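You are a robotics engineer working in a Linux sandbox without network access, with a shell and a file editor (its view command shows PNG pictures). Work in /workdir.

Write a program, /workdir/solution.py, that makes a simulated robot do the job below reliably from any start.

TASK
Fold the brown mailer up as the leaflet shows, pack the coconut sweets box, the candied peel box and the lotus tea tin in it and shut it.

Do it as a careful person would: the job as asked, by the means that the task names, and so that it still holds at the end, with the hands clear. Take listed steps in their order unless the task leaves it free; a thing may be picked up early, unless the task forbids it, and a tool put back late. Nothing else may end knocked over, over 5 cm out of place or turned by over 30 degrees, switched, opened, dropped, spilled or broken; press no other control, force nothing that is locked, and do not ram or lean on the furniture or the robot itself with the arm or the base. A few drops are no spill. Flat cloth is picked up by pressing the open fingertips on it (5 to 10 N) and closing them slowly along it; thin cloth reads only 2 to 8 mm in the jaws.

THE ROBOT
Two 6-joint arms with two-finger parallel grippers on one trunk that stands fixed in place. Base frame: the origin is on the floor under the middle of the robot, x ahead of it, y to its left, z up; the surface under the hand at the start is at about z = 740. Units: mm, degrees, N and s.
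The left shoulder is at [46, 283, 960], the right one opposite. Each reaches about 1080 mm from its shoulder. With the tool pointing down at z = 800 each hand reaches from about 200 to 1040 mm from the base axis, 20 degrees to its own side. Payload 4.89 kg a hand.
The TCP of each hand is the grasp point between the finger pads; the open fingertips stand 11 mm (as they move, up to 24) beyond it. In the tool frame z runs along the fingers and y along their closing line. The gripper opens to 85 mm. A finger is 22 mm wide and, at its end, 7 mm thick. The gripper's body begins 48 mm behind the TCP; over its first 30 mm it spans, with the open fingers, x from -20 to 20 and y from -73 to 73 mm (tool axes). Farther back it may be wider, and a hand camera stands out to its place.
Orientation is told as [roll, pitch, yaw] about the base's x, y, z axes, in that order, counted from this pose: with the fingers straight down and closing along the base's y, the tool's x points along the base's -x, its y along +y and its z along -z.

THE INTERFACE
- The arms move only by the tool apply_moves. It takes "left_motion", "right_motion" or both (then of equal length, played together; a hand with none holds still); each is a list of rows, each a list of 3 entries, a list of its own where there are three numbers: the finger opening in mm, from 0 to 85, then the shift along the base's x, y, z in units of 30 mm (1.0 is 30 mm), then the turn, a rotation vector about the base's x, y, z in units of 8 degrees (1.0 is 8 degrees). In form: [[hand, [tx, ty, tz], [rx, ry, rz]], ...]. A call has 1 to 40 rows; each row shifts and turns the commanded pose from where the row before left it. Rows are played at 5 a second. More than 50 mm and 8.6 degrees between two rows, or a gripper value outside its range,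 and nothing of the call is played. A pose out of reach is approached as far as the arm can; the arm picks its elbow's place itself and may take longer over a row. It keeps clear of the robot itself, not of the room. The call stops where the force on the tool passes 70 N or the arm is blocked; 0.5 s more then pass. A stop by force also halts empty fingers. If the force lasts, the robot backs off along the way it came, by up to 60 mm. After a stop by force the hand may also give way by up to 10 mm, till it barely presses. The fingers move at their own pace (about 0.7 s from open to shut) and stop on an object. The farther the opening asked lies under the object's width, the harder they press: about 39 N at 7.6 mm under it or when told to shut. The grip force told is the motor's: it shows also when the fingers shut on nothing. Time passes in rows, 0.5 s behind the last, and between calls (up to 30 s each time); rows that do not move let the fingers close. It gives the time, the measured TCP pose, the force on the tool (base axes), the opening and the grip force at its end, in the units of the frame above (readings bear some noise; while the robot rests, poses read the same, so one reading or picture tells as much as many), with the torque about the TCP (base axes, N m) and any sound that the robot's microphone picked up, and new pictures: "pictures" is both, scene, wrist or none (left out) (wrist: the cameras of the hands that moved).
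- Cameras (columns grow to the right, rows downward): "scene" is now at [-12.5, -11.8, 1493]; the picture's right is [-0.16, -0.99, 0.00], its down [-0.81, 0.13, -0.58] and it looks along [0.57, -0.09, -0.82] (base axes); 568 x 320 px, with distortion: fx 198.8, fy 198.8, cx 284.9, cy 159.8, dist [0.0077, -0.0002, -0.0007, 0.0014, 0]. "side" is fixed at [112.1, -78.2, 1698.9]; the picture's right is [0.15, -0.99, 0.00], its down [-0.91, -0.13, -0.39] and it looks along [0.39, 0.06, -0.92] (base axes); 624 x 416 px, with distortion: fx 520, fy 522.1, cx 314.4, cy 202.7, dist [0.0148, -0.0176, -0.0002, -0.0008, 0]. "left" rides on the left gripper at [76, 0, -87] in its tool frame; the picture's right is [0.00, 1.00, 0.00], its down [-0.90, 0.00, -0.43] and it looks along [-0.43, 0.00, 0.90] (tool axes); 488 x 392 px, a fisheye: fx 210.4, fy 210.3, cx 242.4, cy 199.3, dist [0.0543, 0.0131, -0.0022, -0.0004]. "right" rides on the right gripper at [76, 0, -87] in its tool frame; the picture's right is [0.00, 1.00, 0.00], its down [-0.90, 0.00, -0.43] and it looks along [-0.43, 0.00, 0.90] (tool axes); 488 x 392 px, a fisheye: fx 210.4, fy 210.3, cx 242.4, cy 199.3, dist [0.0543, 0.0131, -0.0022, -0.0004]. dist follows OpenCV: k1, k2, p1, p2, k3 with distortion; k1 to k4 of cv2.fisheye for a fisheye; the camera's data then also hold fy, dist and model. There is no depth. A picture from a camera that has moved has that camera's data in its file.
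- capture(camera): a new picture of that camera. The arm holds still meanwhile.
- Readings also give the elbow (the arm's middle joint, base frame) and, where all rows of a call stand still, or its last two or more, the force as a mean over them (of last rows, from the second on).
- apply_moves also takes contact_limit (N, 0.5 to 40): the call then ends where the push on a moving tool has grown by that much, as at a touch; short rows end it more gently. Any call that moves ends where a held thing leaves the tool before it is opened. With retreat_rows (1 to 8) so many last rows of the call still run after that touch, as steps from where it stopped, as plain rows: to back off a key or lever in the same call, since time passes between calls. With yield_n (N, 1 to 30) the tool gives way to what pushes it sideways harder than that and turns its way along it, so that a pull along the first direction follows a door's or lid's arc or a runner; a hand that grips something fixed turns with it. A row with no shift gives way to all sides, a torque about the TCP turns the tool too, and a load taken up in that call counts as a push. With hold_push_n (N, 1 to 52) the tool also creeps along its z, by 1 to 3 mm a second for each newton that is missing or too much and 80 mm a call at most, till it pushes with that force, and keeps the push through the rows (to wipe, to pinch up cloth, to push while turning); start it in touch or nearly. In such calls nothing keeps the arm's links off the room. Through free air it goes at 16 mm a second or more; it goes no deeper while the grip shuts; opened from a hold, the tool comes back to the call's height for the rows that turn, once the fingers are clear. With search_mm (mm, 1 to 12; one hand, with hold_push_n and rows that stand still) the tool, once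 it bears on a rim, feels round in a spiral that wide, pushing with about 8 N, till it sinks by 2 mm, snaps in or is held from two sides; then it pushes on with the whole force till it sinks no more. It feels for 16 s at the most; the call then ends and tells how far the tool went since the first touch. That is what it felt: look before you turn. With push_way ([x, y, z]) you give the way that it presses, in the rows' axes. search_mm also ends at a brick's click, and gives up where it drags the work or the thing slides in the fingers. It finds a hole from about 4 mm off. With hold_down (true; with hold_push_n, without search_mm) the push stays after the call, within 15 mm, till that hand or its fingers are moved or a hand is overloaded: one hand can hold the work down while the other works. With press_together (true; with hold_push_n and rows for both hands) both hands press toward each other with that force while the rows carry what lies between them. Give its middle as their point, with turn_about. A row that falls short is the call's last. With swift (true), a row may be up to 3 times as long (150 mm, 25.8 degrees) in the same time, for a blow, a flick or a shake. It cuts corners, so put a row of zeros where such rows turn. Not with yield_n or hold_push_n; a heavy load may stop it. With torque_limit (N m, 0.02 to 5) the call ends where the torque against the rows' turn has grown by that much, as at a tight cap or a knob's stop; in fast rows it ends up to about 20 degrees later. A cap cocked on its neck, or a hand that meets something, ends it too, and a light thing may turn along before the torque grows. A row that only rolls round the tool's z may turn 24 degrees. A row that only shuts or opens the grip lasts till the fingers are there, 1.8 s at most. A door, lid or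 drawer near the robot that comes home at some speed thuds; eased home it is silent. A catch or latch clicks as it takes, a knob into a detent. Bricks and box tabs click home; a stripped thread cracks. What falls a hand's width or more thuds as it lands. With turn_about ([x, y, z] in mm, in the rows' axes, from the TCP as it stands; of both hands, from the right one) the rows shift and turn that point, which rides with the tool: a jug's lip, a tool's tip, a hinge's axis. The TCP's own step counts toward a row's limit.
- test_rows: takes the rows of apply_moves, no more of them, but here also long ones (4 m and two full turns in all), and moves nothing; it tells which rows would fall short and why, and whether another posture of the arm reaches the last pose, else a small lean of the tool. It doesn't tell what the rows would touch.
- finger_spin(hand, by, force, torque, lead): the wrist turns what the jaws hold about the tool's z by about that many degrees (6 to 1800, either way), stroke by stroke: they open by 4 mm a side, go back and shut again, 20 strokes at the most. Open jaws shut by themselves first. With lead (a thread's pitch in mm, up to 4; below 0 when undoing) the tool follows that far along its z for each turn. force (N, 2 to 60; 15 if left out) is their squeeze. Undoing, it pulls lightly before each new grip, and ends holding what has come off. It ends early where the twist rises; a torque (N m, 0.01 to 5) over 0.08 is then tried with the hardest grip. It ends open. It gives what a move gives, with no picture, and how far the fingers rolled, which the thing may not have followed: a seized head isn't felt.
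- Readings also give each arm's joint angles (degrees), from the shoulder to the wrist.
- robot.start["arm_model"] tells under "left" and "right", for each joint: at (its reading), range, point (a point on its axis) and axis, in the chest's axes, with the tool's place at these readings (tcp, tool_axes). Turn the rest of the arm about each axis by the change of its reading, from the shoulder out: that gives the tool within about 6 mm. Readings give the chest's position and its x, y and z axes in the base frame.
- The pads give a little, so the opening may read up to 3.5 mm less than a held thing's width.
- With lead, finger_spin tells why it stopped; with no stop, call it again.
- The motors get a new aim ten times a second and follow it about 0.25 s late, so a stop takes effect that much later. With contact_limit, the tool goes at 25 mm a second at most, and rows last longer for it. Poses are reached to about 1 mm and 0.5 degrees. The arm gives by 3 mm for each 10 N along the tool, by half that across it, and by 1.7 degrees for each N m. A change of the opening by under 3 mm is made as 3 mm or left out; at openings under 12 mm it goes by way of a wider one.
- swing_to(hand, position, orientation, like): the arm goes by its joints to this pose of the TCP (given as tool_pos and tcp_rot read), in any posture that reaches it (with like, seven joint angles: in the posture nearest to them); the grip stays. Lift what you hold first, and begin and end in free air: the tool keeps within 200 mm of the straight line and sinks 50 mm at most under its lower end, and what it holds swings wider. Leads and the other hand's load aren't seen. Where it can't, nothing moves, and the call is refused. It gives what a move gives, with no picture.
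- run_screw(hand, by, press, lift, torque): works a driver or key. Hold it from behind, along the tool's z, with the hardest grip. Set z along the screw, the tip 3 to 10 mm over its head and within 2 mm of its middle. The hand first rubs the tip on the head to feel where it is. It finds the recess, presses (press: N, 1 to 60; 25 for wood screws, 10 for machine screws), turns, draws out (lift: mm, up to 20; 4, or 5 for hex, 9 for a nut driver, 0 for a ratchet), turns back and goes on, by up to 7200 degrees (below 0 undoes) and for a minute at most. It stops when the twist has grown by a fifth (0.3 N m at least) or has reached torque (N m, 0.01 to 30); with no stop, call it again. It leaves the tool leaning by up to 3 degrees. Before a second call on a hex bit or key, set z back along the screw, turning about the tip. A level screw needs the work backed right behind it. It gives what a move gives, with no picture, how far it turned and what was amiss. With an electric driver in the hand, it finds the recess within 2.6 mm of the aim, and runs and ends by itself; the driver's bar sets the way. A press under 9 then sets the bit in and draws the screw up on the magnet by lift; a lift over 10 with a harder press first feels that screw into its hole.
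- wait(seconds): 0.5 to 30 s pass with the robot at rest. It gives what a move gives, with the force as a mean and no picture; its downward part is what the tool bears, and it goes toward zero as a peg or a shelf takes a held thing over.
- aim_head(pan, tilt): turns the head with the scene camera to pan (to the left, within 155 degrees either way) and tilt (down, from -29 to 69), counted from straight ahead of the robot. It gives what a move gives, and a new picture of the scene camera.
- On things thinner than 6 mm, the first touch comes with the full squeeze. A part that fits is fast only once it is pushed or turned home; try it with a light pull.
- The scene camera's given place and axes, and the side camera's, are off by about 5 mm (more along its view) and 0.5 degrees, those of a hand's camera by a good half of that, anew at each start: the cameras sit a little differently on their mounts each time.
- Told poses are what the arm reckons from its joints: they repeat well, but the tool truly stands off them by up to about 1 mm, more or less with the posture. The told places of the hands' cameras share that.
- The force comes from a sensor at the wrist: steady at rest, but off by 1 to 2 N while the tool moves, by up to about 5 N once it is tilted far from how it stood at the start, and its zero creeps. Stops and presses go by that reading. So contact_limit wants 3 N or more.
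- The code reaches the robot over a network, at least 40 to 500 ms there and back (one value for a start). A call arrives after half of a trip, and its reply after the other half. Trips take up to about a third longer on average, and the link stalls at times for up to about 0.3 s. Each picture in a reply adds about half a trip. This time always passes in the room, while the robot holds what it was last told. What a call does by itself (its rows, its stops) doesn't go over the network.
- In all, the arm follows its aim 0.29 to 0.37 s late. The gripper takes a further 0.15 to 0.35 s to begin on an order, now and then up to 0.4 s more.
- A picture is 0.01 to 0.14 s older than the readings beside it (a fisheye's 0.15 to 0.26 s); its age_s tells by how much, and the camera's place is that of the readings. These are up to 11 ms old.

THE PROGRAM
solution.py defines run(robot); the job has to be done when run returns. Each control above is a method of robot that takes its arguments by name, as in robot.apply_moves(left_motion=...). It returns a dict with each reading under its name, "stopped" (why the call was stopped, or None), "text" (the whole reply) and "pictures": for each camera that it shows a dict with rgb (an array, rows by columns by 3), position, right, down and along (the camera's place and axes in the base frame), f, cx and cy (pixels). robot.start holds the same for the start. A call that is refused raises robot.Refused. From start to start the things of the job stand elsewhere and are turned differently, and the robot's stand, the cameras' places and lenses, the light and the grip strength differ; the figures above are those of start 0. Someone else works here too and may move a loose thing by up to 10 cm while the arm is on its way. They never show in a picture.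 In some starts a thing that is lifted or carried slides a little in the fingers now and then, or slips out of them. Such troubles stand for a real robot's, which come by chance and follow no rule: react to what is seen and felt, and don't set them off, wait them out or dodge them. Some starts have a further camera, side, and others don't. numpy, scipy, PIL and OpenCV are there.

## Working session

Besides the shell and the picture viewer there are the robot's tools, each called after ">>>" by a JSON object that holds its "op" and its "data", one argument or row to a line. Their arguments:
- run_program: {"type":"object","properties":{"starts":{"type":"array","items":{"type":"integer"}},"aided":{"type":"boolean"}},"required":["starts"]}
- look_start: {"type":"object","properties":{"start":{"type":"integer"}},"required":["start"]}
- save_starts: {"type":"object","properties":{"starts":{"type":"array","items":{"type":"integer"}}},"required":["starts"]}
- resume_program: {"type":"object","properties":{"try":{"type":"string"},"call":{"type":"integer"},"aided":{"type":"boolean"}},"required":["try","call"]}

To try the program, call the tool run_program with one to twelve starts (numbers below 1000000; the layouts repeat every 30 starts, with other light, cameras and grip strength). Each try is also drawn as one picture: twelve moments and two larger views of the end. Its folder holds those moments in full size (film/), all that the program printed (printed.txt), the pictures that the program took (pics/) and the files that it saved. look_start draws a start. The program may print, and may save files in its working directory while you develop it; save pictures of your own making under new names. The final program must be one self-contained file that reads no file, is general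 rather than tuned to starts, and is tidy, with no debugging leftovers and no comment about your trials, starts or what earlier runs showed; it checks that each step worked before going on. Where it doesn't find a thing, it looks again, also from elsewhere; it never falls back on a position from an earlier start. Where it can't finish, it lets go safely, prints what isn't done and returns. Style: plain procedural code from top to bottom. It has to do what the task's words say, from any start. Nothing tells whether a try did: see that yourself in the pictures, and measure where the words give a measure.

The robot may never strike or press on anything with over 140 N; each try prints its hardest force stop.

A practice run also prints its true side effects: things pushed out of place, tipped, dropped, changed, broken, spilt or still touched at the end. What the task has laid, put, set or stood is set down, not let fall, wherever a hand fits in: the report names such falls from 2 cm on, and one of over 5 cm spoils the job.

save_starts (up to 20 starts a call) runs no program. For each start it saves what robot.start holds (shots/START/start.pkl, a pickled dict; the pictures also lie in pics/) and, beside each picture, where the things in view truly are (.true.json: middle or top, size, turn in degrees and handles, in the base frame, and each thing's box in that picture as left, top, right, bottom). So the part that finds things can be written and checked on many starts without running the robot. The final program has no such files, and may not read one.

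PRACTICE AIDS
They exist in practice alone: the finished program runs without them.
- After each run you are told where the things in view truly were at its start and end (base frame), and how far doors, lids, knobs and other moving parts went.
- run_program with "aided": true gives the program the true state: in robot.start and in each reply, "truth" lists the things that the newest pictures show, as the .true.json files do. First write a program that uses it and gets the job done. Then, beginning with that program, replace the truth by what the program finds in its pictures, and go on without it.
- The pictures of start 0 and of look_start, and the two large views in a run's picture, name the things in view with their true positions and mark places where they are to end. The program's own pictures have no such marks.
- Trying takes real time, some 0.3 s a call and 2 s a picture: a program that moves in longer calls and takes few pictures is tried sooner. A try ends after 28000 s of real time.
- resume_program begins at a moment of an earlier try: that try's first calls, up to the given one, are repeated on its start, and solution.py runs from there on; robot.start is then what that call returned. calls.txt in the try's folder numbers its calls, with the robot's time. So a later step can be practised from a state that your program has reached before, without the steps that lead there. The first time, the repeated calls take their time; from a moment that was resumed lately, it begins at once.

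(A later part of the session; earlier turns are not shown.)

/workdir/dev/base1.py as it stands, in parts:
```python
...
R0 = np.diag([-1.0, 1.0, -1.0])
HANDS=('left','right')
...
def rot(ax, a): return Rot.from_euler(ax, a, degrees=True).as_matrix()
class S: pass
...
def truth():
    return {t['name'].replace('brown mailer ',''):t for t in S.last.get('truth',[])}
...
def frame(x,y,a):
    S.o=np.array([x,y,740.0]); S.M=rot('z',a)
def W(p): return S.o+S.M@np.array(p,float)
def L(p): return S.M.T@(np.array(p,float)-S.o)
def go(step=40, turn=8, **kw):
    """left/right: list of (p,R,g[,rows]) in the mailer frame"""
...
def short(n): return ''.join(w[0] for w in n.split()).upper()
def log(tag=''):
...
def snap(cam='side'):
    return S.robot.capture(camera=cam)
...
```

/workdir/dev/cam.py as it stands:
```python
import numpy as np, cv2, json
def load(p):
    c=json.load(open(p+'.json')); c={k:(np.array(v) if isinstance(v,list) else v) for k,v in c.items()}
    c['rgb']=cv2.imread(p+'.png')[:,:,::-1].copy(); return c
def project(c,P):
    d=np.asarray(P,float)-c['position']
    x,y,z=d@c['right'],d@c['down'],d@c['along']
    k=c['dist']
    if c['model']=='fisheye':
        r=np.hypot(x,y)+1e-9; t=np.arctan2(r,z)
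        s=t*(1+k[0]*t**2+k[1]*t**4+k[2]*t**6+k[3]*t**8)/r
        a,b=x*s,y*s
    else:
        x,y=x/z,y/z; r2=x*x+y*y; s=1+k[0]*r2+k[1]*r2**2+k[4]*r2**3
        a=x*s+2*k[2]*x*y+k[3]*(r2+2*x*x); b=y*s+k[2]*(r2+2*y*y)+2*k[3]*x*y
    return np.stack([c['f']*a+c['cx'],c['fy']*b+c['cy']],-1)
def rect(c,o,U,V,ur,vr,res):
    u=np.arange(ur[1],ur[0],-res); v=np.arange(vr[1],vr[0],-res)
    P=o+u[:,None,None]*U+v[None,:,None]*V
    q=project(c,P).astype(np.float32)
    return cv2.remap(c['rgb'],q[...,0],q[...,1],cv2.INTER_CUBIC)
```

```bash
cd /workdir; cat dev/base1.py > solution.py; cat >> solution.py <<'EOF'
def main(robot):
    frame(440.8,-40.2,2.9)
    RL=rot('x',-30)@rot('z',0)@R0
    go(left=((30,15,45),RL,0), right=((-122,-30,45),R0,0))
    go(left=((30,15,15),RL,0),right=((-120,-30,24.4),R0,0),step=4); log('touch')
    go(right=((-105,-30,24.2),R0,0),step=2); log('push')
    r=45
    for a in (2,4,6,8,10,15,20,30,40,50):
        go(right=((-49-r-11+(53+a*0.04)*(1-np.cos(np.radians(a))),-30,24.2+53*np.sin(np.radians(a))),R0,0),step=3); log(a)
    snap()
    z=L(S.cmd['right'][0])[2]
    for u in (-75,-62):
        go(right=((u,-30,z-3),R0,0),step=5); log(u)
    snap()
    go(right=((-115,-30,z-3),R0,0),step=10); log('back')
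    S.last=robot.wait(seconds=20); log('wait')
    snap()
EOF
```

```text
(no output)
```

>>> {"op": "run_program", "data": {
  "starts": [0],
  "aided": true
}}

```text
start 0: the program ran to its end; ended at 45 s after 20 calls; force stops 0; side effects: gift is still touched; picture: runs/010_start0/film.png
truly, at the start (base frame, mm): brown mailer middle [441.0, -40.0, 741.0], turned -87.0 degrees; coconut sweets box middle [439.0, 266.0, 751.0], turned -151.0 degrees; brown mailer inside top [445.0, -40.0, 743.0], turned -87.0 degrees; candied peel box middle [508.0, -287.0, 750.0], turned 49.0 degrees; lotus tea tin middle [658.0, -246.0, 752.0], turned 50.0 degrees; filter housing middle [601.0, -378.0, 807.0], turned -90.0 degrees; filter housing middle [496.0, -378.0, 807.0], turned -90.0 degrees; filter housing middle [391.0, -378.0, 807.0], turned -90.0 degrees; yellow end piece middle [571.0, -458.0, 747.0], turned -90.0 degrees; yellow end piece middle [481.0, -458.0, 747.0], turned -90.0 degrees; brown mailer left lid wing middle [585.0, 68.0, 741.0], turned to 0.0 degrees (shut 90.0, open 0.0); brown mailer left back ear middle [509.0, 74.0, 741.0], turned to 0.0 degrees (shut 90.0, open 0.0); yellow end piece middle [391.0, -458.0, 747.0], turned -90.0 degrees; leaflet middle [785.0, 15.0, 873.0], turned -90.0 degrees; brown mailer left inner wall middle [432.0, 139.0, 741.0], turned to -0.0 degrees (shut 90.0, open 0.0); brown mailer right inner wall middle [449.0, -219.0, 741.0], turned to 0.0 degrees (shut 90.0, open 0.0)
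truly, at the end (base frame, mm): brown mailer middle [444.0, -41.0, 741.0], turned -86.0 degrees; coconut sweets box middle [439.0, 266.0, 751.0], turned -151.0 degrees; brown mailer inside top [448.0, -40.0, 743.0], turned -86.0 degrees; candied peel box middle [508.0, -287.0, 750.0], turned 49.0 degrees; lotus tea tin middle [658.0, -246.0, 752.0], turned 50.0 degrees; brown mailer back wall middle [520.0, -36.0, 742.0], turned to 0.1 degrees (shut 90.0, open 0.0); brown mailer front wall middle [369.0, -45.0, 741.0], turned to -0.0 degrees (shut 90.0, open 0.0); brown mailer left back ear middle [511.0, 75.0, 742.0], turned to 0.0 degrees (shut 90.0, open 0.0); brown mailer right front ear middle [377.0, -156.0, 742.0], turned to 0.0 degrees (shut 90.0, open 0.0); brown mailer left outer wall middle [437.0, 79.0, 742.0], turned to 0.5 degrees (shut 90.0, open 0.0); brown mailer lid middle [593.0, -31.0, 742.0], turned to -0.1 degrees (shut 90.0, open 0.0); brown mailer right back ear middle [525.0, -147.0, 742.0], turned to 0.1 degrees (shut 90.0, open 0.0); brown mailer left wall top middle [435.0, 109.0, 742.0], turned to -0.0 degrees (shut 90.0, open 0.0); brown mailer right outer wall middle [452.0, -160.0, 742.0], turned to 0.0 degrees (shut 90.0, open 0.0); brown mailer left front ear middle [363.0, 65.0, 742.0], turned to 0.0 degrees (shut 90.0, open 0.0); brown mailer left lid wing middle [587.0, 70.0, 742.0], turned to -0.0 degrees (shut 90.0, open 0.0)
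truly, parts that move: brown mailer left lid wing turns from 90 (shut) to 0 (open) degrees: 0 at the start, 0 to 0 on the way, -0 at the end; brown mailer left back ear turns from 90 (shut) to 0 (open) degrees: 0 at the start, 0 to 0 on the way, 0 at the end; brown mailer left inner wall turns from 90 (shut) to 0 (open) degrees: -0 at the start, -0 to -0 on the way, -0 at the end; brown mailer right inner wall turns from 90 (shut) to 0 (open) degrees: 0 at the start, 0 to 0 on the way, 0 at the end; brown mailer back wall turns from 90 (shut) to 0 (open) degrees: -0 at the start, -0 to 0.2 on the way, 0.1 at the end; brown mailer front wall turns from 90 (shut) to 0 (open) degrees: 0 at the start, 0 to 10.9 on the way, -0 at the end; brown mailer right front ear turns from 90 (shut) to 0 (open) degrees: -0 at the start, -0 to -0 on the way, 0 at the end; brown mailer left outer wall turns from 90 (shut) to 0 (open) degrees: -0 at the start, -0 to 0.5 on the way, 0.5 at the end
```

```bash
cd /workdir; R=$(ls -d runs/* | tail -1); cat $R/log.txt
```

```text
[touch] t=5.7 l:[30.3, 15.1, 23.8] F[-4.9, 1.5, 23.9] g0.0 r:[-120.8, -30.8, 24.4] F[-1.5, 0.1, 2.3] g0.0
      BW=0 FW=0 LBE=0 LFE=0 LLW=0 LOW=0 LWT=-0 L=-0 RBE=0 RFE=0 ROW=0 M=[441.0, -40.0, 741.0],-87.0,0
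[push] t=8.0 l:[32.4, 15.1, 23.8] F[1.5, 0.5, 21.9] g0.0 r:[-109.1, -31.2, 24.4] F[-12.5, -0.6, 6.0] g0.0
      BW=0 FW=-0 LBE=0 LFE=0 LLW=0 LOW=0 LWT=-0 L=-0 RBE=0 RFE=0 ROW=0 M=[443.0, -40.0, 741.0],-87.0,0
[2] t=9.0 l:[32.8, 15.1, 23.8] F[2.5, 0.2, 21.8] g0.0 r:[-108.5, -31.5, 24.6] F[-10.3, -1.5, 0.0] g0.0
      BW=0 FW=0 LBE=0 LFE=0 LLW=-0 LOW=0 LWT=-0 L=-0 RBE=0 RFE=0 ROW=0 M=[444.0, -40.0, 741.0],-87.0,0
[4] t=9.9 l:[32.9, 15.1, 23.8] F[2.7, 0.7, 22.0] g0.0 r:[-108.3, -31.8, 26.4] F[-8.6, -0.5, -0.8] g0.0
      BW=0 FW=2 LBE=0 LFE=0 LLW=-0 LOW=0 LWT=-0 L=-0 RBE=0 RFE=0 ROW=0 M=[444.0, -40.0, 741.0],-87.0,0
[6] t=10.9 l:[33.1, 15.0, 23.6] F[3.1, 0.7, 22.1] g0.0 r:[-108.1, -31.8, 27.9] F[-8.9, -2.9, -1.6] g0.0
      BW=0 FW=4 LBE=0 LFE=0 LLW=-0 LOW=0 LWT=-0 L=-0 RBE=0 RFE=0 ROW=0 M=[444.0, -40.0, 741.0],-87.0,0
[8] t=11.8 l:[33.1, 15.0, 23.6] F[2.7, 0.6, 22.0] g0.0 r:[-108.1, -31.8, 29.6] F[-8.1, -1.1, -1.4] g0.0
      BW=0 FW=6 LBE=0 LFE=0 LLW=-0 LOW=0 LWT=-0 L=-0 RBE=0 RFE=0 ROW=0 M=[444.0, -40.0, 741.0],-87.0,0
[10] t=12.8 l:[33.1, 15.0, 23.6] F[3.1, 0.5, 22.0] g0.0 r:[-107.6, -31.6, 31.2] F[-8.6, -3.2, -1.6] g0.0
      BW=0 FW=7 LBE=0 LFE=0 LLW=-0 LOW=0 LWT=-0 L=-0 RBE=0 RFE=0 ROW=0 M=[444.0, -40.0, 741.0],-87.0,0
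[15] t=13.9 l:[33.3, 15.0, 23.6] F[3.6, 0.4, 21.8] g0.0 r:[-106.8, -31.5, 35.5] F[-9.3, -1.7, -1.9] g0.0
      BW=0 FW=11 LBE=0 LFE=0 LLW=-0 LOW=0 LWT=-0 L=-0 RBE=0 RFE=0 ROW=0 M=[444.0, -40.0, 741.0],-87.0,0
[20] t=15.1 l:[33.5, 15.0, 23.6] F[3.6, -0.1, 21.6] g0.0 r:[-102.3, -30.8, 41.9] F[-0.5, 0.0, 0.0] g0.0
      BW=0 FW=-0 LBE=0 LFE=0 LLW=-0 LOW=0 LWT=-0 L=-0 RBE=0 RFE=0 ROW=0 M=[445.0, -41.0, 741.0],-86.0,0
[30] t=16.7 l:[33.5, 15.0, 23.6] F[3.5, 0.3, 21.8] g0.0 r:[-97.7, -30.6, 49.8] F[0.1, 0.2, 0.3] g0.0
      BW=0 FW=-0 LBE=0 LFE=0 LLW=-0 LOW=0 LWT=-0 L=-0 RBE=0 RFE=0 ROW=0 M=[445.0, -41.0, 741.0],-86.0,0
[40] t=18.2 l:[33.5, 15.0, 23.6] F[4.0, 0.3, 22.2] g0.0 r:[-92.8, -30.7, 57.5] F[-0.1, 0.5, -0.4] g0.0
      BW=0 FW=-0 LBE=0 LFE=0 LLW=-0 LOW=0 LWT=-0 L=-0 RBE=0 RFE=0 ROW=0 M=[445.0, -41.0, 741.0],-86.0,0
[50] t=19.8 l:[33.5, 15.0, 23.6] F[3.8, 0.0, 21.6] g0.0 r:[-85.9, -31.2, 64.7] F[-0.0, -0.1, 0.4] g0.0
      BW=0 FW=-0 LBE=0 LFE=0 LLW=-0 LOW=0 LWT=-0 L=-0 RBE=0 RFE=0 ROW=0 M=[444.0, -41.0, 741.0],-86.0,0
[-75] t=21.2 l:[33.4, 15.0, 23.6] F[3.7, -0.1, 22.0] g0.0 r:[-75.4, -30.7, 61.2] F[-0.1, 0.2, 0.0] g0.0
      BW=0 FW=-0 LBE=0 LFE=0 LLW=-0 LOW=0 LWT=-0 L=-0 RBE=0 RFE=0 ROW=0 M=[444.0, -41.0, 741.0],-86.0,0
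[-62] t=22.6 l:[33.4, 14.9, 23.6] F[3.5, -0.2, 22.2] g0.0 r:[-62.5, -31.1, 61.5] F[-0.8, 0.3, 0.1] g0.0
      BW=0 FW=-0 LBE=0 LFE=0 LLW=-0 LOW=0 LWT=-0 L=-0 RBE=0 RFE=0 ROW=0 M=[444.0, -41.0, 741.0],-86.0,0
[back] t=24.7 l:[33.4, 14.9, 23.6] F[3.5, 0.2, 22.2] g0.0 r:[-115.4, -30.7, 61.4] F[0.2, -0.1, 0.2] g0.0
      BW=0 FW=-0 LBE=0 LFE=0 LLW=-0 LOW=0 LWT=-0 L=-0 RBE=0 RFE=0 ROW=0 M=[444.0, -41.0, 741.0],-86.0,0
[wait] t=45.2 l:[33.2, 14.9, 23.6] F[2.6, -0.0, 21.9] g0.0 r:[-115.3, -30.8, 61.4] F[0.2, -0.1, 0.3] g0.0
      BW=0 FW=-0 LBE=0 LFE=0 LLW=-0 LOW=0 LWT=-0 L=-0 RBE=0 RFE=0 ROW=0 M=[444.0, -41.0, 741.0],-86.0,0
```

```bash
cd /workdir; python3 -c "
import sys; sys.path.insert(0,'dev')
from cam import *
ims=[]
for s in range(30):
    c=load(f'shots/{s}/pics/000_side')
    im=rect(c,np.array([0,0,741.]),np.array([1.,0,0]),np.array([0,1.,0]),(180,940),(-520,520),3.3)
    for x in range(200,940,100): cv2.line(im,(0,int((940-x)/3.3)),(8,int((940-x)/3.3)),(255,0,0),1)
    cv2.putText(im,str(s),(12,14),0,.5,(255,255,0),2)
    ims.append(im)
cv2.imwrite('v/a.png',np.vstack([np.hstack(ims[i:i+6]) for i in range(0,30,6)])[:,:,::-1])
"
```

```text
(no output)
```

View /workdir/v/a.png

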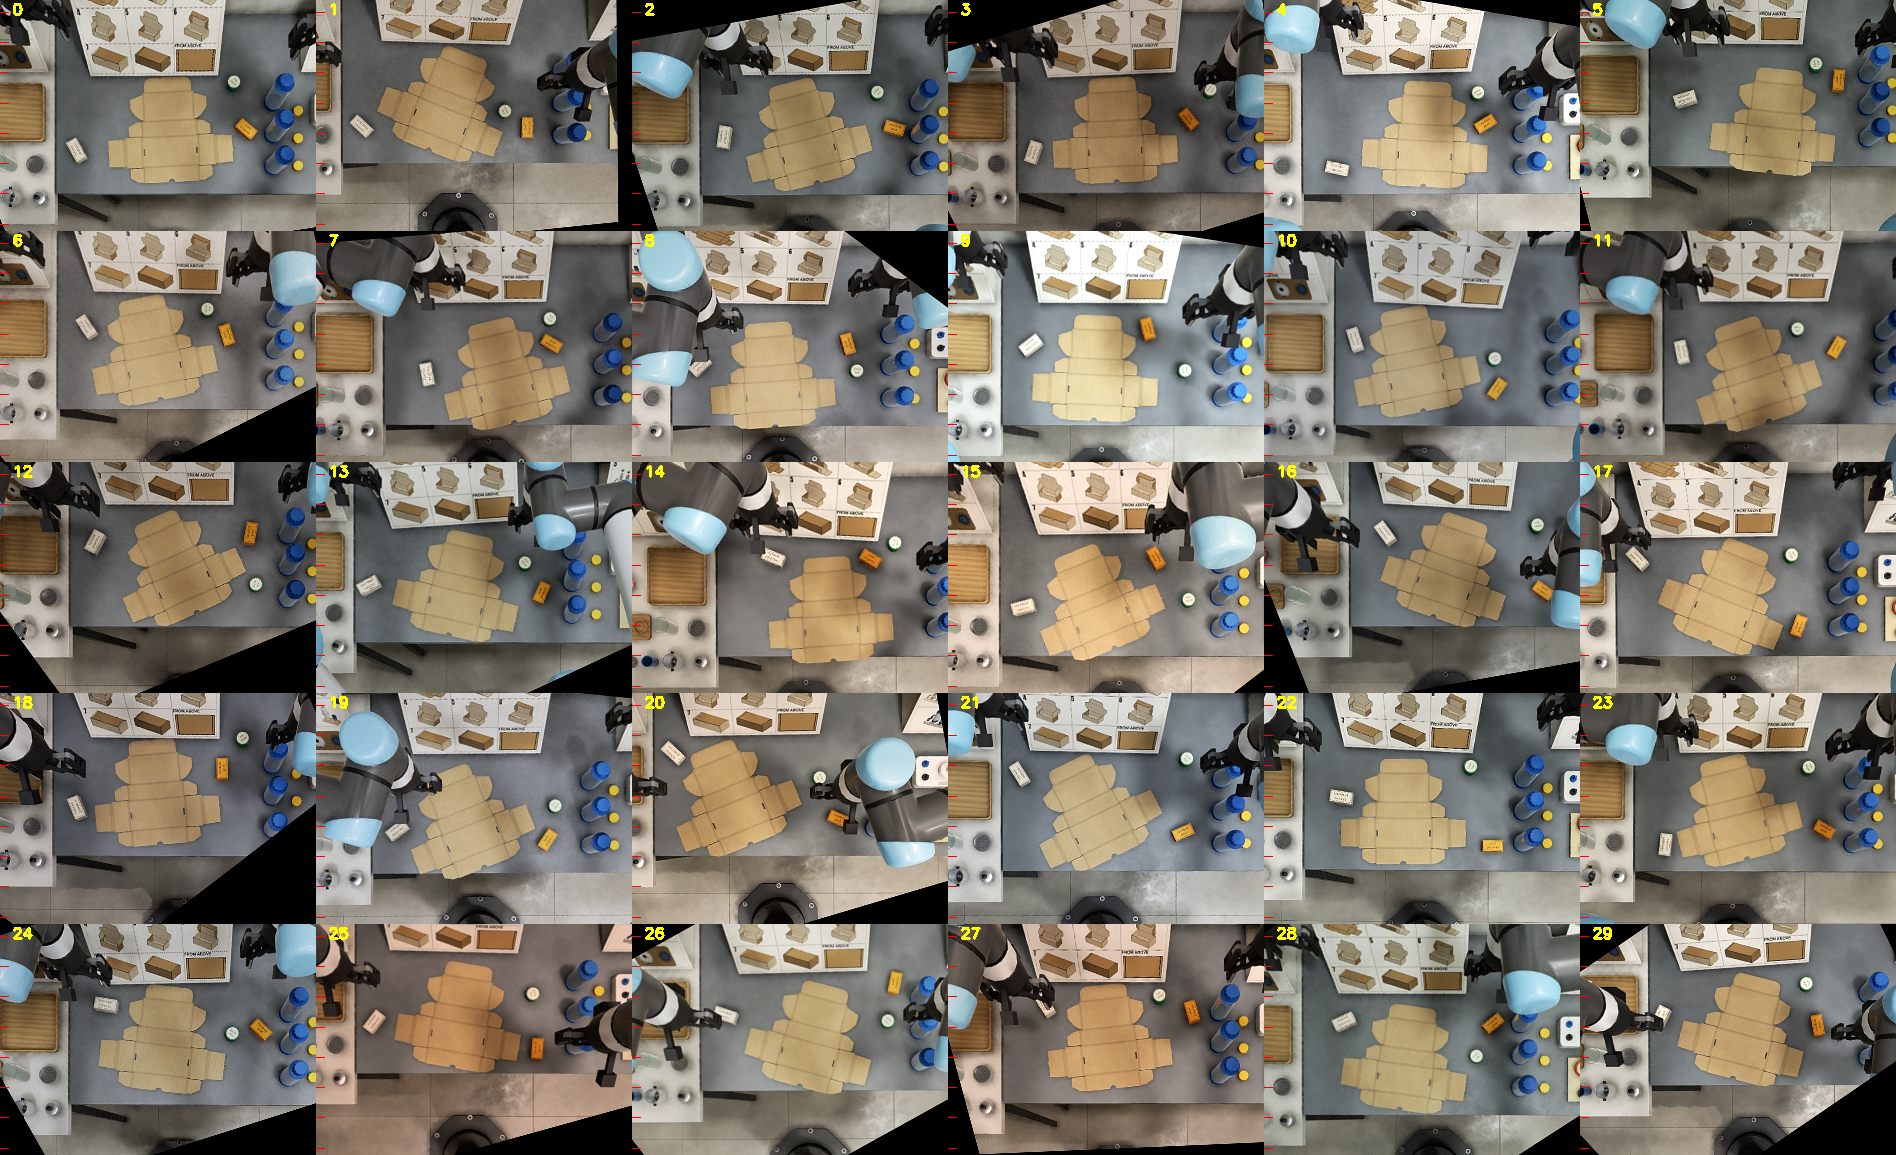

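```bash
cd /workdir; cat >> dev/base1.py <<'EOF'
def tframe():
    t=truth()['brown mailer']; frame(t['centre'][0],t['centre'][1],t['yaw']+90)
def tipoff(g):
    return 11+np.sqrt(57.5**2-(37-(85.4-g)/2)**2)-44
def at(p,R,g=0,loc=(0,0,0),n=1):
    """pose that puts the point loc (tool axes, from the middle of the tip) at p"""
    return (np.array(p,float)-R@(np.array(loc,float)+[0,0,tipoff(g)]),R,g,n)
def hinge_moment(h,o,ax):
    r=S.last; F=np.array(r[h+'_contact_force']); M=np.array(r[h+'_moment'])
    return float((M+np.cross((np.array(r[h+'_tool_pos'])-W(o))/1000,F))@(S.M@np.array(ax,float)))
def brief(tag,h,names,o=None,ax=None):
    T=truth(); r=S.last
    s=f"[{tag}] {h[0]}:{np.round(L(r[h+'_tool_pos']),1).tolist()} F{np.round(S.M.T@np.array(r[h+'_contact_force']),1).tolist()} "
    if o is not None: s+=f"M={hinge_moment(h,o,ax):.3f} "
    A={short(n):t['now'] for n,t in T.items() if 'now' in t}
    s+=' '.join(f"{n}={A.get(n)}" for n in names.split())
    t=T.get('brown mailer')
    if t: s+=f" {t['centre']},{t['yaw']},{t['tilt']}"
    print(s)
def hold(n=3):
    go(**{h:(L(S.cmd[h][0]),S.M.T@S.cmd[h][1],S.cmd[h][2],n) for h in HANDS})
def cs(a): return np.cos(np.radians(a)),np.sin(np.radians(a))
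EOF
cat dev/base1.py > solution.py; cat >> solution.py <<'EOF'
def main(robot):
    tframe()
    RL=rot('x',-35)@R0; RR=rot('y',-30)@R0
    def P(a,r=42):
        c,s=cs(a); d=np.array([-c,0,s]); nrm=np.array([-s,0,-c]); H=np.array([-49,-55,1.5])
        if a<60: p=H+54*d+1.4*nrm+(54-r)*RR[:,2]
        else: p=H+r*d+1.4*nrm
        return at(p,RR,0,(-11,0,0))
    go(left=at((15,30,30),RL), right=at((-115,-55,30),RR,0,(-11,0,0)))
    go(left=at((15,30,1),RL), right=at((-110,-55,-12),RR,0,(-11,0,0)),step=5); log('touch')
    cur=-3
    for top in (20,45,70,90,110,130):
        for a in range(cur,top+1,5 if top<50 else 10):
            go(right=P(a),step=4); hold(4); brief(a,'right','FW LFE',(-49,0,1.5),(0,1,0))
        go(right=P(top),step=4); hold(4); brief(top,'right','FW LFE',(-49,0,1.5),(0,1,0))
        cur=max(-3,top-50)
        go(right=[P(a) for a in range(top,cur,-5)]+[P(cur)],step=4); hold(4);  brief('back','right','FW LFE',(-49,0,1.5),(0,1,0))
        cur=top-20
        go(right=[P(a) for a in range(max(-3,top-50),cur+1,5)])
    go(right=at((-125,-55,30),RR,0,(-11,0,0))); brief('free','right','FW LFE')
    S.last=robot.wait(seconds=30); brief('wait','right','FW LFE')
    snap()
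EOF
```

```text
(no output)
```

>>> {"op": "run_program", "data": {
  "starts": [5],
  "aided": true
}}

```text
start 5: the program ran to its end; ended at 185 s after 105 calls; force stops 0; side effects: gift is still touched; picture: runs/011_start5/film.png
truly, at the start (base frame, mm): brown mailer middle [478.0, -116.0, 741.0], turned -96.0 degrees; coconut sweets box middle [617.0, 169.0, 751.0], turned 107.0 degrees; brown mailer inside top [482.0, -116.0, 743.0], turned -96.0 degrees; candied peel box middle [678.0, -331.0, 750.0], turned 175.0 degrees; lotus tea tin middle [728.0, -256.0, 752.0], turned 7.0 degrees; filter housing middle [596.0, -428.0, 807.0], turned -90.0 degrees; filter housing middle [701.0, -428.0, 807.0], turned -90.0 degrees; filter housing middle [491.0, -428.0, 807.0], turned -90.0 degrees; brown mailer left lid wing middle [638.0, -31.0, 741.0], turned to 0.0 degrees (shut 90.0, open 0.0); yellow end piece middle [671.0, -508.0, 747.0], turned -90.0 degrees; yellow end piece middle [581.0, -508.0, 747.0], turned -90.0 degrees; brown mailer left back ear middle [564.0, -13.0, 741.0], turned to 0.0 degrees (shut 90.0, open 0.0); brown mailer right lid wing middle [617.0, -232.0, 741.0], turned to 0.0 degrees (shut 90.0, open 0.0); brown mailer right back ear middle [540.0, -234.0, 741.0], turned to 0.0 degrees (shut 90.0, open 0.0); brown mailer left inner wall middle [497.0, 62.0, 741.0], turned to 0.0 degrees (shut 90.0, open 0.0); brown mailer left wall top middle [494.0, 33.0, 741.0], turned to -0.0 degrees (shut 90.0, open 0.0)
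truly, at the end (base frame, mm): brown mailer middle [483.0, -117.0, 741.0], turned -92.0 degrees; coconut sweets box middle [617.0, 169.0, 751.0], turned 107.0 degrees; brown mailer inside top [487.0, -117.0, 743.0], turned -92.0 degrees; candied peel box middle [678.0, -331.0, 750.0], turned 175.0 degrees; lotus tea tin middle [728.0, -256.0, 752.0], turned 7.0 degrees; brown mailer back wall middle [559.0, -120.0, 742.0], turned to 0.1 degrees (shut 90.0, open 0.0); brown mailer left outer wall middle [488.0, 3.0, 742.0], turned to 0.2 degrees (shut 90.0, open 0.0); brown mailer left back ear middle [562.0, -9.0, 742.0], turned to 0.0 degrees (shut 90.0, open 0.0); brown mailer front wall middle [408.0, -114.0, 746.0], turned to 10.2 degrees (shut 90.0, open 0.0); brown mailer left wall top middle [489.0, 33.0, 742.0], turned to -0.0 degrees (shut 90.0, open 0.0); brown mailer right front ear middle [405.0, -225.0, 746.0], turned to -0.0 degrees (shut 90.0, open 0.0); brown mailer left front ear middle [414.0, -3.0, 746.0], turned to -0.0 degrees (shut 90.0, open 0.0); brown mailer left inner wall middle [490.0, 62.0, 742.0], turned to -0.0 degrees (shut 90.0, open 0.0); brown mailer lid middle [633.0, -123.0, 742.0], turned to -0.1 degrees (shut 90.0, open 0.0); brown mailer left lid wing middle [637.0, -22.0, 742.0], turned to 0.0 degrees (shut 90.0, open 0.0); brown mailer right outer wall middle [478.0, -237.0, 742.0], turned to 0.0 degrees (shut 90.0, open 0.0)
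truly, parts that move: brown mailer left lid wing turns from 90 (shut) to 0 (open) degrees: 0 at the start, 0 to 0 on the way, 0 at the end; brown mailer left back ear turns from 90 (shut) to 0 (open) degrees: 0 at the start, 0 to 0.1 on the way, 0 at the end; brown mailer right lid wing turns from 90 (shut) to 0 (open) degrees: 0 at the start, 0 to 0 on the way, 0 at the end; brown mailer right back ear turns from 90 (shut) to 0 (open) degrees: 0 at the start, 0 to 0 on the way, 0 at the end; brown mailer left inner wall turns from 90 (shut) to 0 (open) degrees: 0 at the start, 0 to 0 on the way, -0 at the end; brown mailer left wall top turns from 90 (shut) to 0 (open) degrees: -0 at the start, -0 to -0 on the way, -0 at the end; brown mailer back wall turns from 90 (shut) to 0 (open) degrees: -0 at the start, -0 to 3.7 on the way, 0.1 at the end; brown mailer left outer wall turns from 90 (shut) to 0 (open) degrees: -0 at the start, -0 to 0.3 on the way, 0.2 at the end
```

```bash
cd /workdir; R=$(ls -d runs/* | tail -1); cat $R/log.txt
```

```text
[touch] t=5.5 l:[14.7, 43.6, 24.0] F[-0.7, 0.3, 5.4] g0.0 r:[-131.5, -55.4, 3.8] F[-0.3, -0.5, 1.0] g0.0
      BW=0 FW=0 LBE=0 LFE=0 LIW=-0 LLW=0 LOW=0 LWT=-0 L=-0 RFE=0 ROW=0 M=[478.0, -116.0, 741.0],-96.0,0
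[-3] r:[-117.9, -55.2, 1.9] F[-0.3, -0.5, 0.5] M=0.044 FW=0.0 LFE=0.0 [478.0, -116.0, 741.0],-96.0,0
[2] r:[-118.3, -55.5, 6.9] F[-0.1, -1.0, 0.2] M=0.049 FW=0.0 LFE=0.0 [479.0, -116.0, 741.0],-96.0,0
[7] r:[-117.9, -55.5, 11.6] F[-0.6, -0.6, 0.5] M=0.109 FW=2.7 LFE=0.0 [479.0, -116.0, 741.0],-96.0,0
[12] r:[-117.7, -55.6, 15.7] F[-1.8, -1.3, -0.5] M=0.053 FW=4.9 LFE=0.0 [480.0, -117.0, 741.0],-95.0,0
[17] r:[-116.8, -56.0, 20.2] F[-2.4, -1.7, -2.2] M=-0.101 FW=6.9 LFE=0.0 [481.0, -117.0, 742.0],-95.0,1
[20] r:[-116.2, -55.6, 22.7] F[-3.0, -2.4, -2.0] M=-0.065 FW=8.2 LFE=0.0 [481.0, -117.0, 743.0],-95.0,2
[back] r:[-118.2, -55.4, 1.7] F[0.2, -0.9, 1.2] M=0.236 FW=1.3 LFE=0.0 [481.0, -117.0, 741.0],-95.0,0
[0] r:[-118.2, -55.4, 5.1] F[-0.5, -0.8, 0.6] M=0.062 FW=1.3 LFE=0.0 [481.0, -117.0, 741.0],-95.0,0
[5] r:[-118.2, -55.4, 9.9] F[0.5, -1.0, 0.9] M=0.214 FW=1.3 LFE=0.0 [481.0, -117.0, 741.0],-95.0,0
[10] r:[-117.6, -55.5, 14.3] F[-0.6, -0.2, 0.3] M=0.118 FW=1.9 LFE=0.0 [481.0, -117.0, 741.0],-95.0,0
[15] r:[-117.2, -56.0, 18.5] F[-2.5, -1.0, -1.9] M=-0.079 FW=5.7 LFE=0.0 [481.0, -117.0, 742.0],-95.0,0
[20] r:[-116.4, -55.6, 23.1] F[-2.5, -1.9, -2.4] M=-0.081 FW=7.7 LFE=0.0 [481.0, -117.0, 743.0],-95.0,1
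[25] r:[-114.8, -55.5, 27.3] F[-3.9, -3.0, -2.1] M=-0.067 FW=9.8 LFE=0.0 [482.0, -117.0, 743.0],-94.0,2
[30] r:[-113.6, -55.9, 30.8] F[-4.5, -3.3, -2.3] M=-0.064 FW=11.7 LFE=0.0 [483.0, -117.0, 744.0],-94.0,3
[35] r:[-110.9, -56.1, 35.1] F[-5.6, -3.6, -2.4] M=-0.054 FW=14.5 LFE=0.0 [484.0, -117.0, 745.0],-93.0,3
[40] r:[-108.2, -56.4, 39.1] F[-6.3, -3.6, -1.7] M=-0.153 FW=19.5 LFE=0.0 [484.0, -117.0, 744.0],-93.0,3
[45] r:[-105.4, -56.5, 42.7] F[-5.3, -3.7, -2.3] M=-0.167 FW=25.3 LFE=0.0 [485.0, -117.0, 744.0],-92.0,3
[45] r:[-104.9, -56.5, 42.6] F[-4.4, -3.3, -2.1] M=-0.074 FW=26.0 LFE=0.0 [485.0, -117.0, 744.0],-92.0,3
[back] r:[-118.1, -55.2, 2.4] F[-0.1, -1.0, 1.1] M=0.173 FW=10.7 LFE=0.0 [484.0, -117.0, 741.0],-92.0,0
[25] r:[-113.4, -55.9, 28.2] F[0.4, -0.8, 0.5] M=0.143 FW=10.7 LFE=0.0 [484.0, -117.0, 741.0],-92.0,0
[35] r:[-109.6, -55.4, 36.1] F[-0.2, -0.7, 0.6] M=0.081 FW=10.7 LFE=0.0 [484.0, -117.0, 741.0],-92.0,0
[45] r:[-103.7, -55.2, 43.2] F[-0.0, -0.9, 0.1] M=0.039 FW=10.7 LFE=0.0 [484.0, -117.0, 741.0],-92.0,0
[55] r:[-96.6, -55.9, 50.1] F[0.2, -1.1, 0.3] M=0.101 FW=10.7 LFE=0.0 [484.0, -117.0, 741.0],-92.0,0
[65] r:[-89.6, -55.6, 54.6] F[0.3, -1.2, 0.4] M=0.132 FW=10.7 LFE=0.0 [484.0, -117.0, 741.0],-92.0,0
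[70] r:[-85.9, -55.0, 56.0] F[0.2, -1.0, 0.5] M=0.125 FW=10.7 LFE=0.0 [483.0, -117.0, 741.0],-92.0,0
[back] r:[-114.9, -55.6, 24.0] F[0.0, -1.0, 0.8] M=0.137 FW=9.5 LFE=0.0 [483.0, -117.0, 741.0],-92.0,0
[50] r:[-99.5, -55.4, 47.4] F[-0.5, -0.9, 0.7] M=0.004 FW=10.2 LFE=0.0 [483.0, -117.0, 741.0],-92.0,0
[60] r:[-92.3, -55.2, 52.8] F[0.0, -1.2, 0.3] M=0.062 FW=10.2 LFE=0.0 [483.0, -117.0, 741.0],-92.0,0
[70] r:[-85.6, -56.0, 56.8] F[-0.1, -0.9, 0.3] M=0.049 FW=10.2 LFE=0.0 [483.0, -117.0, 741.0],-92.0,0
[80] r:[-78.9, -55.8, 59.0] F[-0.3, -0.7, 0.5] M=-0.012 FW=10.2 LFE=0.0 [483.0, -117.0, 741.0],-92.0,0
[90] r:[-71.4, -55.6, 59.4] F[-0.1, -0.7, 0.6] M=0.068 FW=10.2 LFE=-0.0 [483.0, -117.0, 741.0],-92.0,0
[90] r:[-71.4, -55.7, 59.4] F[0.0, -1.0, 0.7] M=0.114 FW=10.2 LFE=-0.0 [483.0, -117.0, 741.0],-92.0,0
[back] r:[-105.6, -55.0, 41.0] F[0.2, -1.4, 1.1] M=0.192 FW=10.2 LFE=-0.0 [483.0, -117.0, 741.0],-92.0,0
[70] r:[-85.4, -54.9, 56.3] F[-0.4, -1.2, 0.4] M=0.005 FW=10.2 LFE=-0.0 [483.0, -117.0, 741.0],-92.0,0
[80] r:[-78.4, -55.8, 58.2] F[-0.1, -1.1, 1.0] M=0.102 FW=10.2 LFE=-0.0 [483.0, -117.0, 741.0],-92.0,0
[90] r:[-71.4, -55.4, 59.4] F[-0.6, -0.9, 0.5] M=-0.042 FW=10.2 LFE=-0.0 [483.0, -117.0, 741.0],-92.0,0
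[100] r:[-63.6, -55.0, 59.4] F[-0.2, -0.8, 0.7] M=0.048 FW=10.2 LFE=-0.0 [483.0, -117.0, 741.0],-92.0,0
[110] r:[-57.0, -55.9, 57.7] F[-0.6, -0.5, 0.7] M=0.009 FW=10.2 LFE=-0.0 [483.0, -117.0, 741.0],-92.0,0
[110] r:[-57.0, -55.9, 57.7] F[-0.7, -0.9, 1.2] M=0.010 FW=10.2 LFE=-0.0 [483.0, -117.0, 741.0],-92.0,0
[back] r:[-91.5, -55.8, 53.7] F[0.7, -1.1, 0.8] M=0.231 FW=10.2 LFE=-0.0 [483.0, -117.0, 741.0],-92.0,0
[90] r:[-70.8, -55.7, 59.8] F[0.4, -1.2, 0.8] M=0.170 FW=10.2 LFE=-0.0 [483.0, -117.0, 741.0],-92.0,0
[100] r:[-63.9, -55.2, 59.1] F[-0.4, -0.8, 0.8] M=0.002 FW=10.2 LFE=-0.0 [483.0, -117.0, 741.0],-92.0,0
[110] r:[-57.3, -56.0, 58.2] F[-0.0, -0.7, 0.9] M=0.076 FW=10.2 LFE=-0.0 [483.0, -117.0, 741.0],-92.0,0
[120] r:[-50.3, -55.8, 55.2] F[-0.0, -0.9, 0.8] M=0.074 FW=10.2 LFE=-0.0 [483.0, -117.0, 741.0],-92.0,0
[130] r:[-43.6, -55.3, 51.1] F[-0.8, -1.1, 0.8] M=-0.070 FW=10.2 LFE=-0.0 [483.0, -117.0, 741.0],-92.0,0
[130] r:[-43.6, -55.3, 51.1] F[-0.5, -0.8, 0.8] M=-0.030 FW=10.2 LFE=-0.0 [483.0, -117.0, 741.0],-92.0,0
[back] r:[-78.5, -55.7, 59.2] F[0.4, -1.2, 0.6] M=0.174 FW=10.2 LFE=-0.0 [483.0, -117.0, 741.0],-92.0,0
[free] r:[-145.7, -55.4, 46.6] F[0.3, -1.0, 0.3] FW=10.2 LFE=-0.0 [483.0, -117.0, 741.0],-92.0,0
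[wait] r:[-145.3, -55.6, 46.4] F[0.3, -0.9, 0.8] FW=10.2 LFE=-0.0 [483.0, -117.0, 741.0],-92.0,0
```

```bash
cd /workdir; cat dev/base1.py > solution.py; cat >> solution.py <<'EOF'
def main(robot):
    tframe()
    RL=rot('x',-35)@rot('y',20)@R0; RR=rot('y',-40)@R0
    def P(a,r=38):
        c,s=cs(a); d=np.array([-c,0,s]); nrm=np.array([-s,0,-c]); H=np.array([-49,-40,1.5])
        if a<50: p=H+53*d+1.4*nrm+(53-r)*RR[:,2]
        else: p=H+r*d+1.4*nrm
        return at(p,RR,0,(-11,0,0))
    go(left=at((-5,20,30),RL), right=at((-115,-40,30),RR,0,(-11,0,0)))
    go(left=at((-5,20,-4),RL), right=at((-110,-40,-16),RR,0,(-11,0,0)),step=5); log('touch')
    cur=-3
    def B(t): hold(4); brief(t,'right','FW',)
    for top in (30,60,90,110,130,150):
        for a in list(range(cur,top,10))+[top]:
            go(right=P(a),step=4); B(a)
        cur=max(-3,top-45)
        go(right=[P(a) for a in range(top,cur,-5)]+[P(cur)],step=4); B('back')
        go(right=[P(a) for a in range(cur,top-10,5)]); cur=top-10
    go(right=at((-125,-40,45),RR,0,(-11,0,0))); brief('free','right','FW LFE')
    S.last=robot.wait(seconds=30); brief('wait','right','FW LFE')
    snap()
EOF
```

```text
(no output)
```

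>>> {"op": "run_program", "data": {
  "starts": [5],
  "aided": true
}}

```text
start 5: the program ran to its end; ended at 148 s after 77 calls; force stops 0; side effects: gift is still touched; picture: runs/012_start5/film.png
truly, at the start (base frame, mm): brown mailer middle [478.0, -116.0, 741.0], turned -96.0 degrees; coconut sweets box middle [617.0, 169.0, 751.0], turned 107.0 degrees; brown mailer inside top [482.0, -116.0, 743.0], turned -96.0 degrees; candied peel box middle [678.0, -331.0, 750.0], turned 175.0 degrees; lotus tea tin middle [728.0, -256.0, 752.0], turned 7.0 degrees; filter housing middle [596.0, -428.0, 807.0], turned -90.0 degrees; filter housing middle [701.0, -428.0, 807.0], turned -90.0 degrees; filter housing middle [491.0, -428.0, 807.0], turned -90.0 degrees; brown mailer left lid wing middle [638.0, -31.0, 741.0], turned to 0.0 degrees (shut 90.0, open 0.0); yellow end piece middle [671.0, -508.0, 747.0], turned -90.0 degrees; yellow end piece middle [581.0, -508.0, 747.0], turned -90.0 degrees; brown mailer left back ear middle [564.0, -13.0, 741.0], turned to 0.0 degrees (shut 90.0, open 0.0); brown mailer right lid wing middle [617.0, -232.0, 741.0], turned to 0.0 degrees (shut 90.0, open 0.0); brown mailer right back ear middle [540.0, -234.0, 741.0], turned to 0.0 degrees (shut 90.0, open 0.0); brown mailer left inner wall middle [497.0, 62.0, 741.0], turned to 0.0 degrees (shut 90.0, open 0.0); brown mailer left wall top middle [494.0, 33.0, 741.0], turned to -0.0 degrees (shut 90.0, open 0.0)
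truly, at the end (base frame, mm): brown mailer middle [482.0, -117.0, 741.0], turned -95.0 degrees; coconut sweets box middle [617.0, 169.0, 751.0], turned 107.0 degrees; brown mailer inside top [486.0, -117.0, 743.0], turned -95.0 degrees; candied peel box middle [678.0, -331.0, 750.0], turned 175.0 degrees; lotus tea tin middle [728.0, -256.0, 752.0], turned 7.0 degrees; brown mailer front wall middle [428.0, -112.0, 767.0], turned to 80.1 degrees (shut 90.0, open 0.0); brown mailer back wall middle [557.0, -123.0, 741.0], turned to 0.0 degrees (shut 90.0, open 0.0); brown mailer left outer wall middle [492.0, 3.0, 742.0], turned to 0.1 degrees (shut 90.0, open 0.0); brown mailer left front ear middle [438.0, -2.0, 766.0], turned to -1.0 degrees (shut 90.0, open 0.0); brown mailer left back ear middle [565.0, -13.0, 742.0], turned to 0.0 degrees (shut 90.0, open 0.0); brown mailer left wall top middle [495.0, 32.0, 742.0], turned to -0.0 degrees (shut 90.0, open 0.0); brown mailer right front ear middle [419.0, -223.0, 766.0], turned to -1.0 degrees (shut 90.0, open 0.0); brown mailer left inner wall middle [497.0, 61.0, 742.0], turned to -0.0 degrees (shut 90.0, open 0.0); brown mailer lid middle [631.0, -130.0, 742.0], turned to -0.0 degrees (shut 90.0, open 0.0); brown mailer right outer wall middle [471.0, -236.0, 742.0], turned to 0.0 degrees (shut 90.0, open 0.0); brown mailer right back ear middle [546.0, -234.0, 742.0], turned to 0.0 degrees (shut 90.0, open 0.0)
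truly, parts that move: brown mailer left lid wing turns from 90 (shut) to 0 (open) degrees: 0 at the start, 0 to 0 on the way, 0 at the end; brown mailer left back ear turns from 90 (shut) to 0 (open) degrees: 0 at the start, 0 to 0 on the way, 0 at the end; brown mailer right lid wing turns from 90 (shut) to 0 (open) degrees: 0 at the start, 0 to 0 on the way, 0 at the end; brown mailer right back ear turns from 90 (shut) to 0 (open) degrees: 0 at the start, 0 to 0 on the way, 0 at the end; brown mailer left inner wall turns from 90 (shut) to 0 (open) degrees: 0 at the start, 0 to 0 on the way, -0 at the end; brown mailer left wall top turns from 90 (shut) to 0 (open) degrees: -0 at the start, -0 to -0 on the way, -0 at the end; brown mailer front wall turns from 90 (shut) to 0 (open) degrees: -0 at the start, -0 to 139.2 on the way, 80.1 at the end; brown mailer back wall turns from 90 (shut) to 0 (open) degrees: -0 at the start, -0 to -0 on the way, 0 at the end
```

```bash
cd /workdir; R=$(ls -d runs/* | tail -1); cat $R/log.txt
```

```text
[touch] t=5.6 l:[3.6, 33.6, 24.5] F[-6.1, 2.8, 23.6] g0.0 r:[-134.9, -40.1, -4.2] F[-0.5, -1.0, 0.9] g0.0
      BW=0 FW=0 LBE=0 LFE=0 LIW=-0 LOW=0 LWT=-0 L=-0 RBE=0 RFE=0 ROW=0 M=[478.0, -116.0, 741.0],-96.0,0
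[-3] r:[-117.2, -41.1, -2.5] F[-0.6, -1.0, 1.0] FW=0.0 [479.0, -116.0, 741.0],-96.0,0
[7] r:[-117.3, -41.1, 6.0] F[-1.9, -1.5, -1.1] FW=3.8 [479.0, -116.0, 741.0],-96.0,0
[17] r:[-115.4, -41.5, 14.3] F[-2.3, -2.6, -3.3] FW=12.9 [479.0, -116.0, 741.0],-96.0,0
[27] r:[-112.5, -40.9, 23.3] F[-3.0, -2.1, -3.6] FW=22.4 [480.0, -116.0, 741.0],-96.0,0
[30] r:[-111.2, -41.1, 26.2] F[-3.4, -1.4, -2.8] FW=25.8 [480.0, -116.0, 741.0],-96.0,0
[back] r:[-115.9, -41.2, -2.9] F[0.1, -0.9, 0.8] FW=10.8 [480.0, -116.0, 741.0],-96.0,0
[20] r:[-114.6, -40.5, 17.9] F[-1.7, -0.9, -0.9] FW=15.8 [480.0, -116.0, 741.0],-96.0,0
[30] r:[-111.3, -41.1, 25.5] F[-3.6, -1.4, -1.9] FW=24.5 [480.0, -117.0, 741.0],-95.0,0
[40] r:[-106.8, -40.6, 33.9] F[-4.3, -3.4, -1.7] FW=34.6 [481.0, -117.0, 741.0],-95.0,0
[50] r:[-100.4, -40.7, 40.5] F[-5.0, -2.2, -0.9] FW=44.7 [481.0, -117.0, 741.0],-95.0,0
[60] r:[-95.1, -40.8, 44.6] F[-5.3, -2.5, -1.3] FW=52.4 [481.0, -117.0, 741.0],-95.0,0
[back] r:[-115.7, -40.5, 13.5] F[-0.3, -1.4, 1.1] FW=25.9 [481.0, -117.0, 741.0],-95.0,0
[50] r:[-99.6, -40.9, 40.4] F[-3.0, -2.0, -1.0] FW=44.9 [481.0, -117.0, 741.0],-95.0,0
[60] r:[-94.9, -40.9, 43.9] F[-5.0, -1.7, -1.5] FW=52.0 [481.0, -117.0, 741.0],-95.0,0
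[70] r:[-89.0, -40.7, 47.9] F[-3.9, -0.6, -0.6] FW=61.5 [481.0, -117.0, 741.0],-95.0,0
[80] r:[-82.4, -40.4, 50.2] F[-5.0, -1.6, 0.2] FW=71.4 [481.0, -117.0, 741.0],-95.0,0
[90] r:[-76.3, -40.3, 51.7] F[-5.3, -0.4, 2.0] FW=80.7 [481.0, -117.0, 741.0],-95.0,0
[back] r:[-102.5, -40.6, 37.8] F[0.3, -1.5, 1.1] FW=42.7 [481.0, -117.0, 741.0],-95.0,0
[80] r:[-82.2, -40.4, 50.2] F[-3.5, -1.8, 0.3] FW=71.8 [481.0, -117.0, 741.0],-95.0,0
[90] r:[-76.5, -40.1, 51.2] F[-4.5, -1.5, 2.2] FW=80.2 [481.0, -117.0, 741.0],-95.0,0
[100] r:[-69.3, -40.4, 50.9] F[-4.4, -0.5, 3.2] FW=90.6 [482.0, -117.0, 741.0],-95.0,0
[110] r:[-62.7, -40.3, 49.9] F[-4.3, -2.5, 2.8] FW=100.9 [482.0, -117.0, 741.0],-95.0,0
[back] r:[-90.9, -40.5, 46.3] F[-0.0, -1.6, 0.9] FW=58.1 [482.0, -117.0, 741.0],-95.0,0
[100] r:[-69.3, -40.5, 50.8] F[-4.1, -0.0, 1.8] FW=90.3 [482.0, -117.0, 741.0],-95.0,0
[110] r:[-63.3, -40.2, 49.9] F[-4.2, -2.2, 3.7] FW=99.9 [482.0, -117.0, 741.0],-95.0,0
[120] r:[-56.8, -40.4, 47.8] F[-3.4, -0.7, 4.4] FW=110.8 [482.0, -117.0, 741.0],-95.0,0
[130] r:[-50.9, -40.3, 44.0] F[-2.4, -0.7, 4.6] FW=121.6 [482.0, -117.0, 741.0],-95.0,0
[back] r:[-78.1, -40.8, 50.4] F[-0.8, -1.5, 1.1] FW=77.1 [482.0, -117.0, 741.0],-95.0,0
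[120] r:[-56.7, -39.9, 46.9] F[-2.6, -1.0, 3.2] FW=111.0 [482.0, -117.0, 741.0],-95.0,0
[130] r:[-51.1, -40.3, 43.3] F[-2.7, -0.8, 3.9] FW=121.9 [482.0, -117.0, 741.0],-95.0,0
[140] r:[-45.9, -40.0, 39.2] F[-3.3, -1.7, 4.0] FW=132.9 [482.0, -117.0, 741.0],-95.0,0
[150] r:[-42.9, -40.1, 36.5] F[-5.0, -1.7, 11.5] FW=139.2 [482.0, -117.0, 741.0],-95.0,0
[back] r:[-65.3, -40.1, 49.9] F[-0.7, -1.8, 1.3] FW=97.1 [482.0, -117.0, 741.0],-95.0,0
[free] r:[-149.4, -40.6, 56.1] F[0.4, -1.5, 0.6] FW=80.1 LFE=-1.0 [482.0, -117.0, 741.0],-95.0,0
[wait] r:[-149.6, -40.6, 56.3] F[0.3, -1.4, 0.7] FW=80.1 LFE=-1.0 [482.0, -117.0, 741.0],-95.0,0
```

```bash
cd /workdir
python3 -c "
import sys; sys.path.insert(0,'dev')
from cam import *
from scipy.spatial.transform import Rotation as Rot
R0=np.diag([-1.,1,-1])
out=[]
for f,p,r,ax in (('017',[392.9,-102.9,939.7],[0,0,2.8],0),('019',[394.2,-103.1,939.6],[0,0,92.7],1),('022',[395.5,-122.8,939.8],[0,0,92.7],1)):
    c=load(f'runs/008_start0/pics/{f}_left'); R=Rot.from_euler('xyz',r,degrees=True).as_matrix()@R0
    print(R.T@(c['position']-p))
    c['rgb']=(255*(c['rgb']/255.)**0.5).astype('uint8')
    im=rect(c,np.array(p),-R[:,2],R[:,ax],(-40,220),(-110,110),0.4).copy()
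    for u in range(-40,220,20):
        y=int((220-u)/.4); cv2.line(im,(0,y),(550,y),(255,0,0),1) if u%40==0 else None; cv2.putText(im,str(-u),(2,y-2),0,.4,(255,0,0))
    for v in range(-100,101,20):
        x=int((110-v)/.4); cv2.line(im,(x,0),(x,650),(0,0,255),1) if v%40==0 else None; cv2.putText(im,str(v),(x,640),0,.4,(0,0,255))
    out.append(im)
cv2.imwrite('v/a.png',np.hstack(out)[:,:,::-1])
"
```

```text
[ -4.15378319 211.85000846 -27.9       ]
[-212.21784086   -2.49960413  -27.7       ]
[-232.05709877   -2.13375502  -27.5       ]
```

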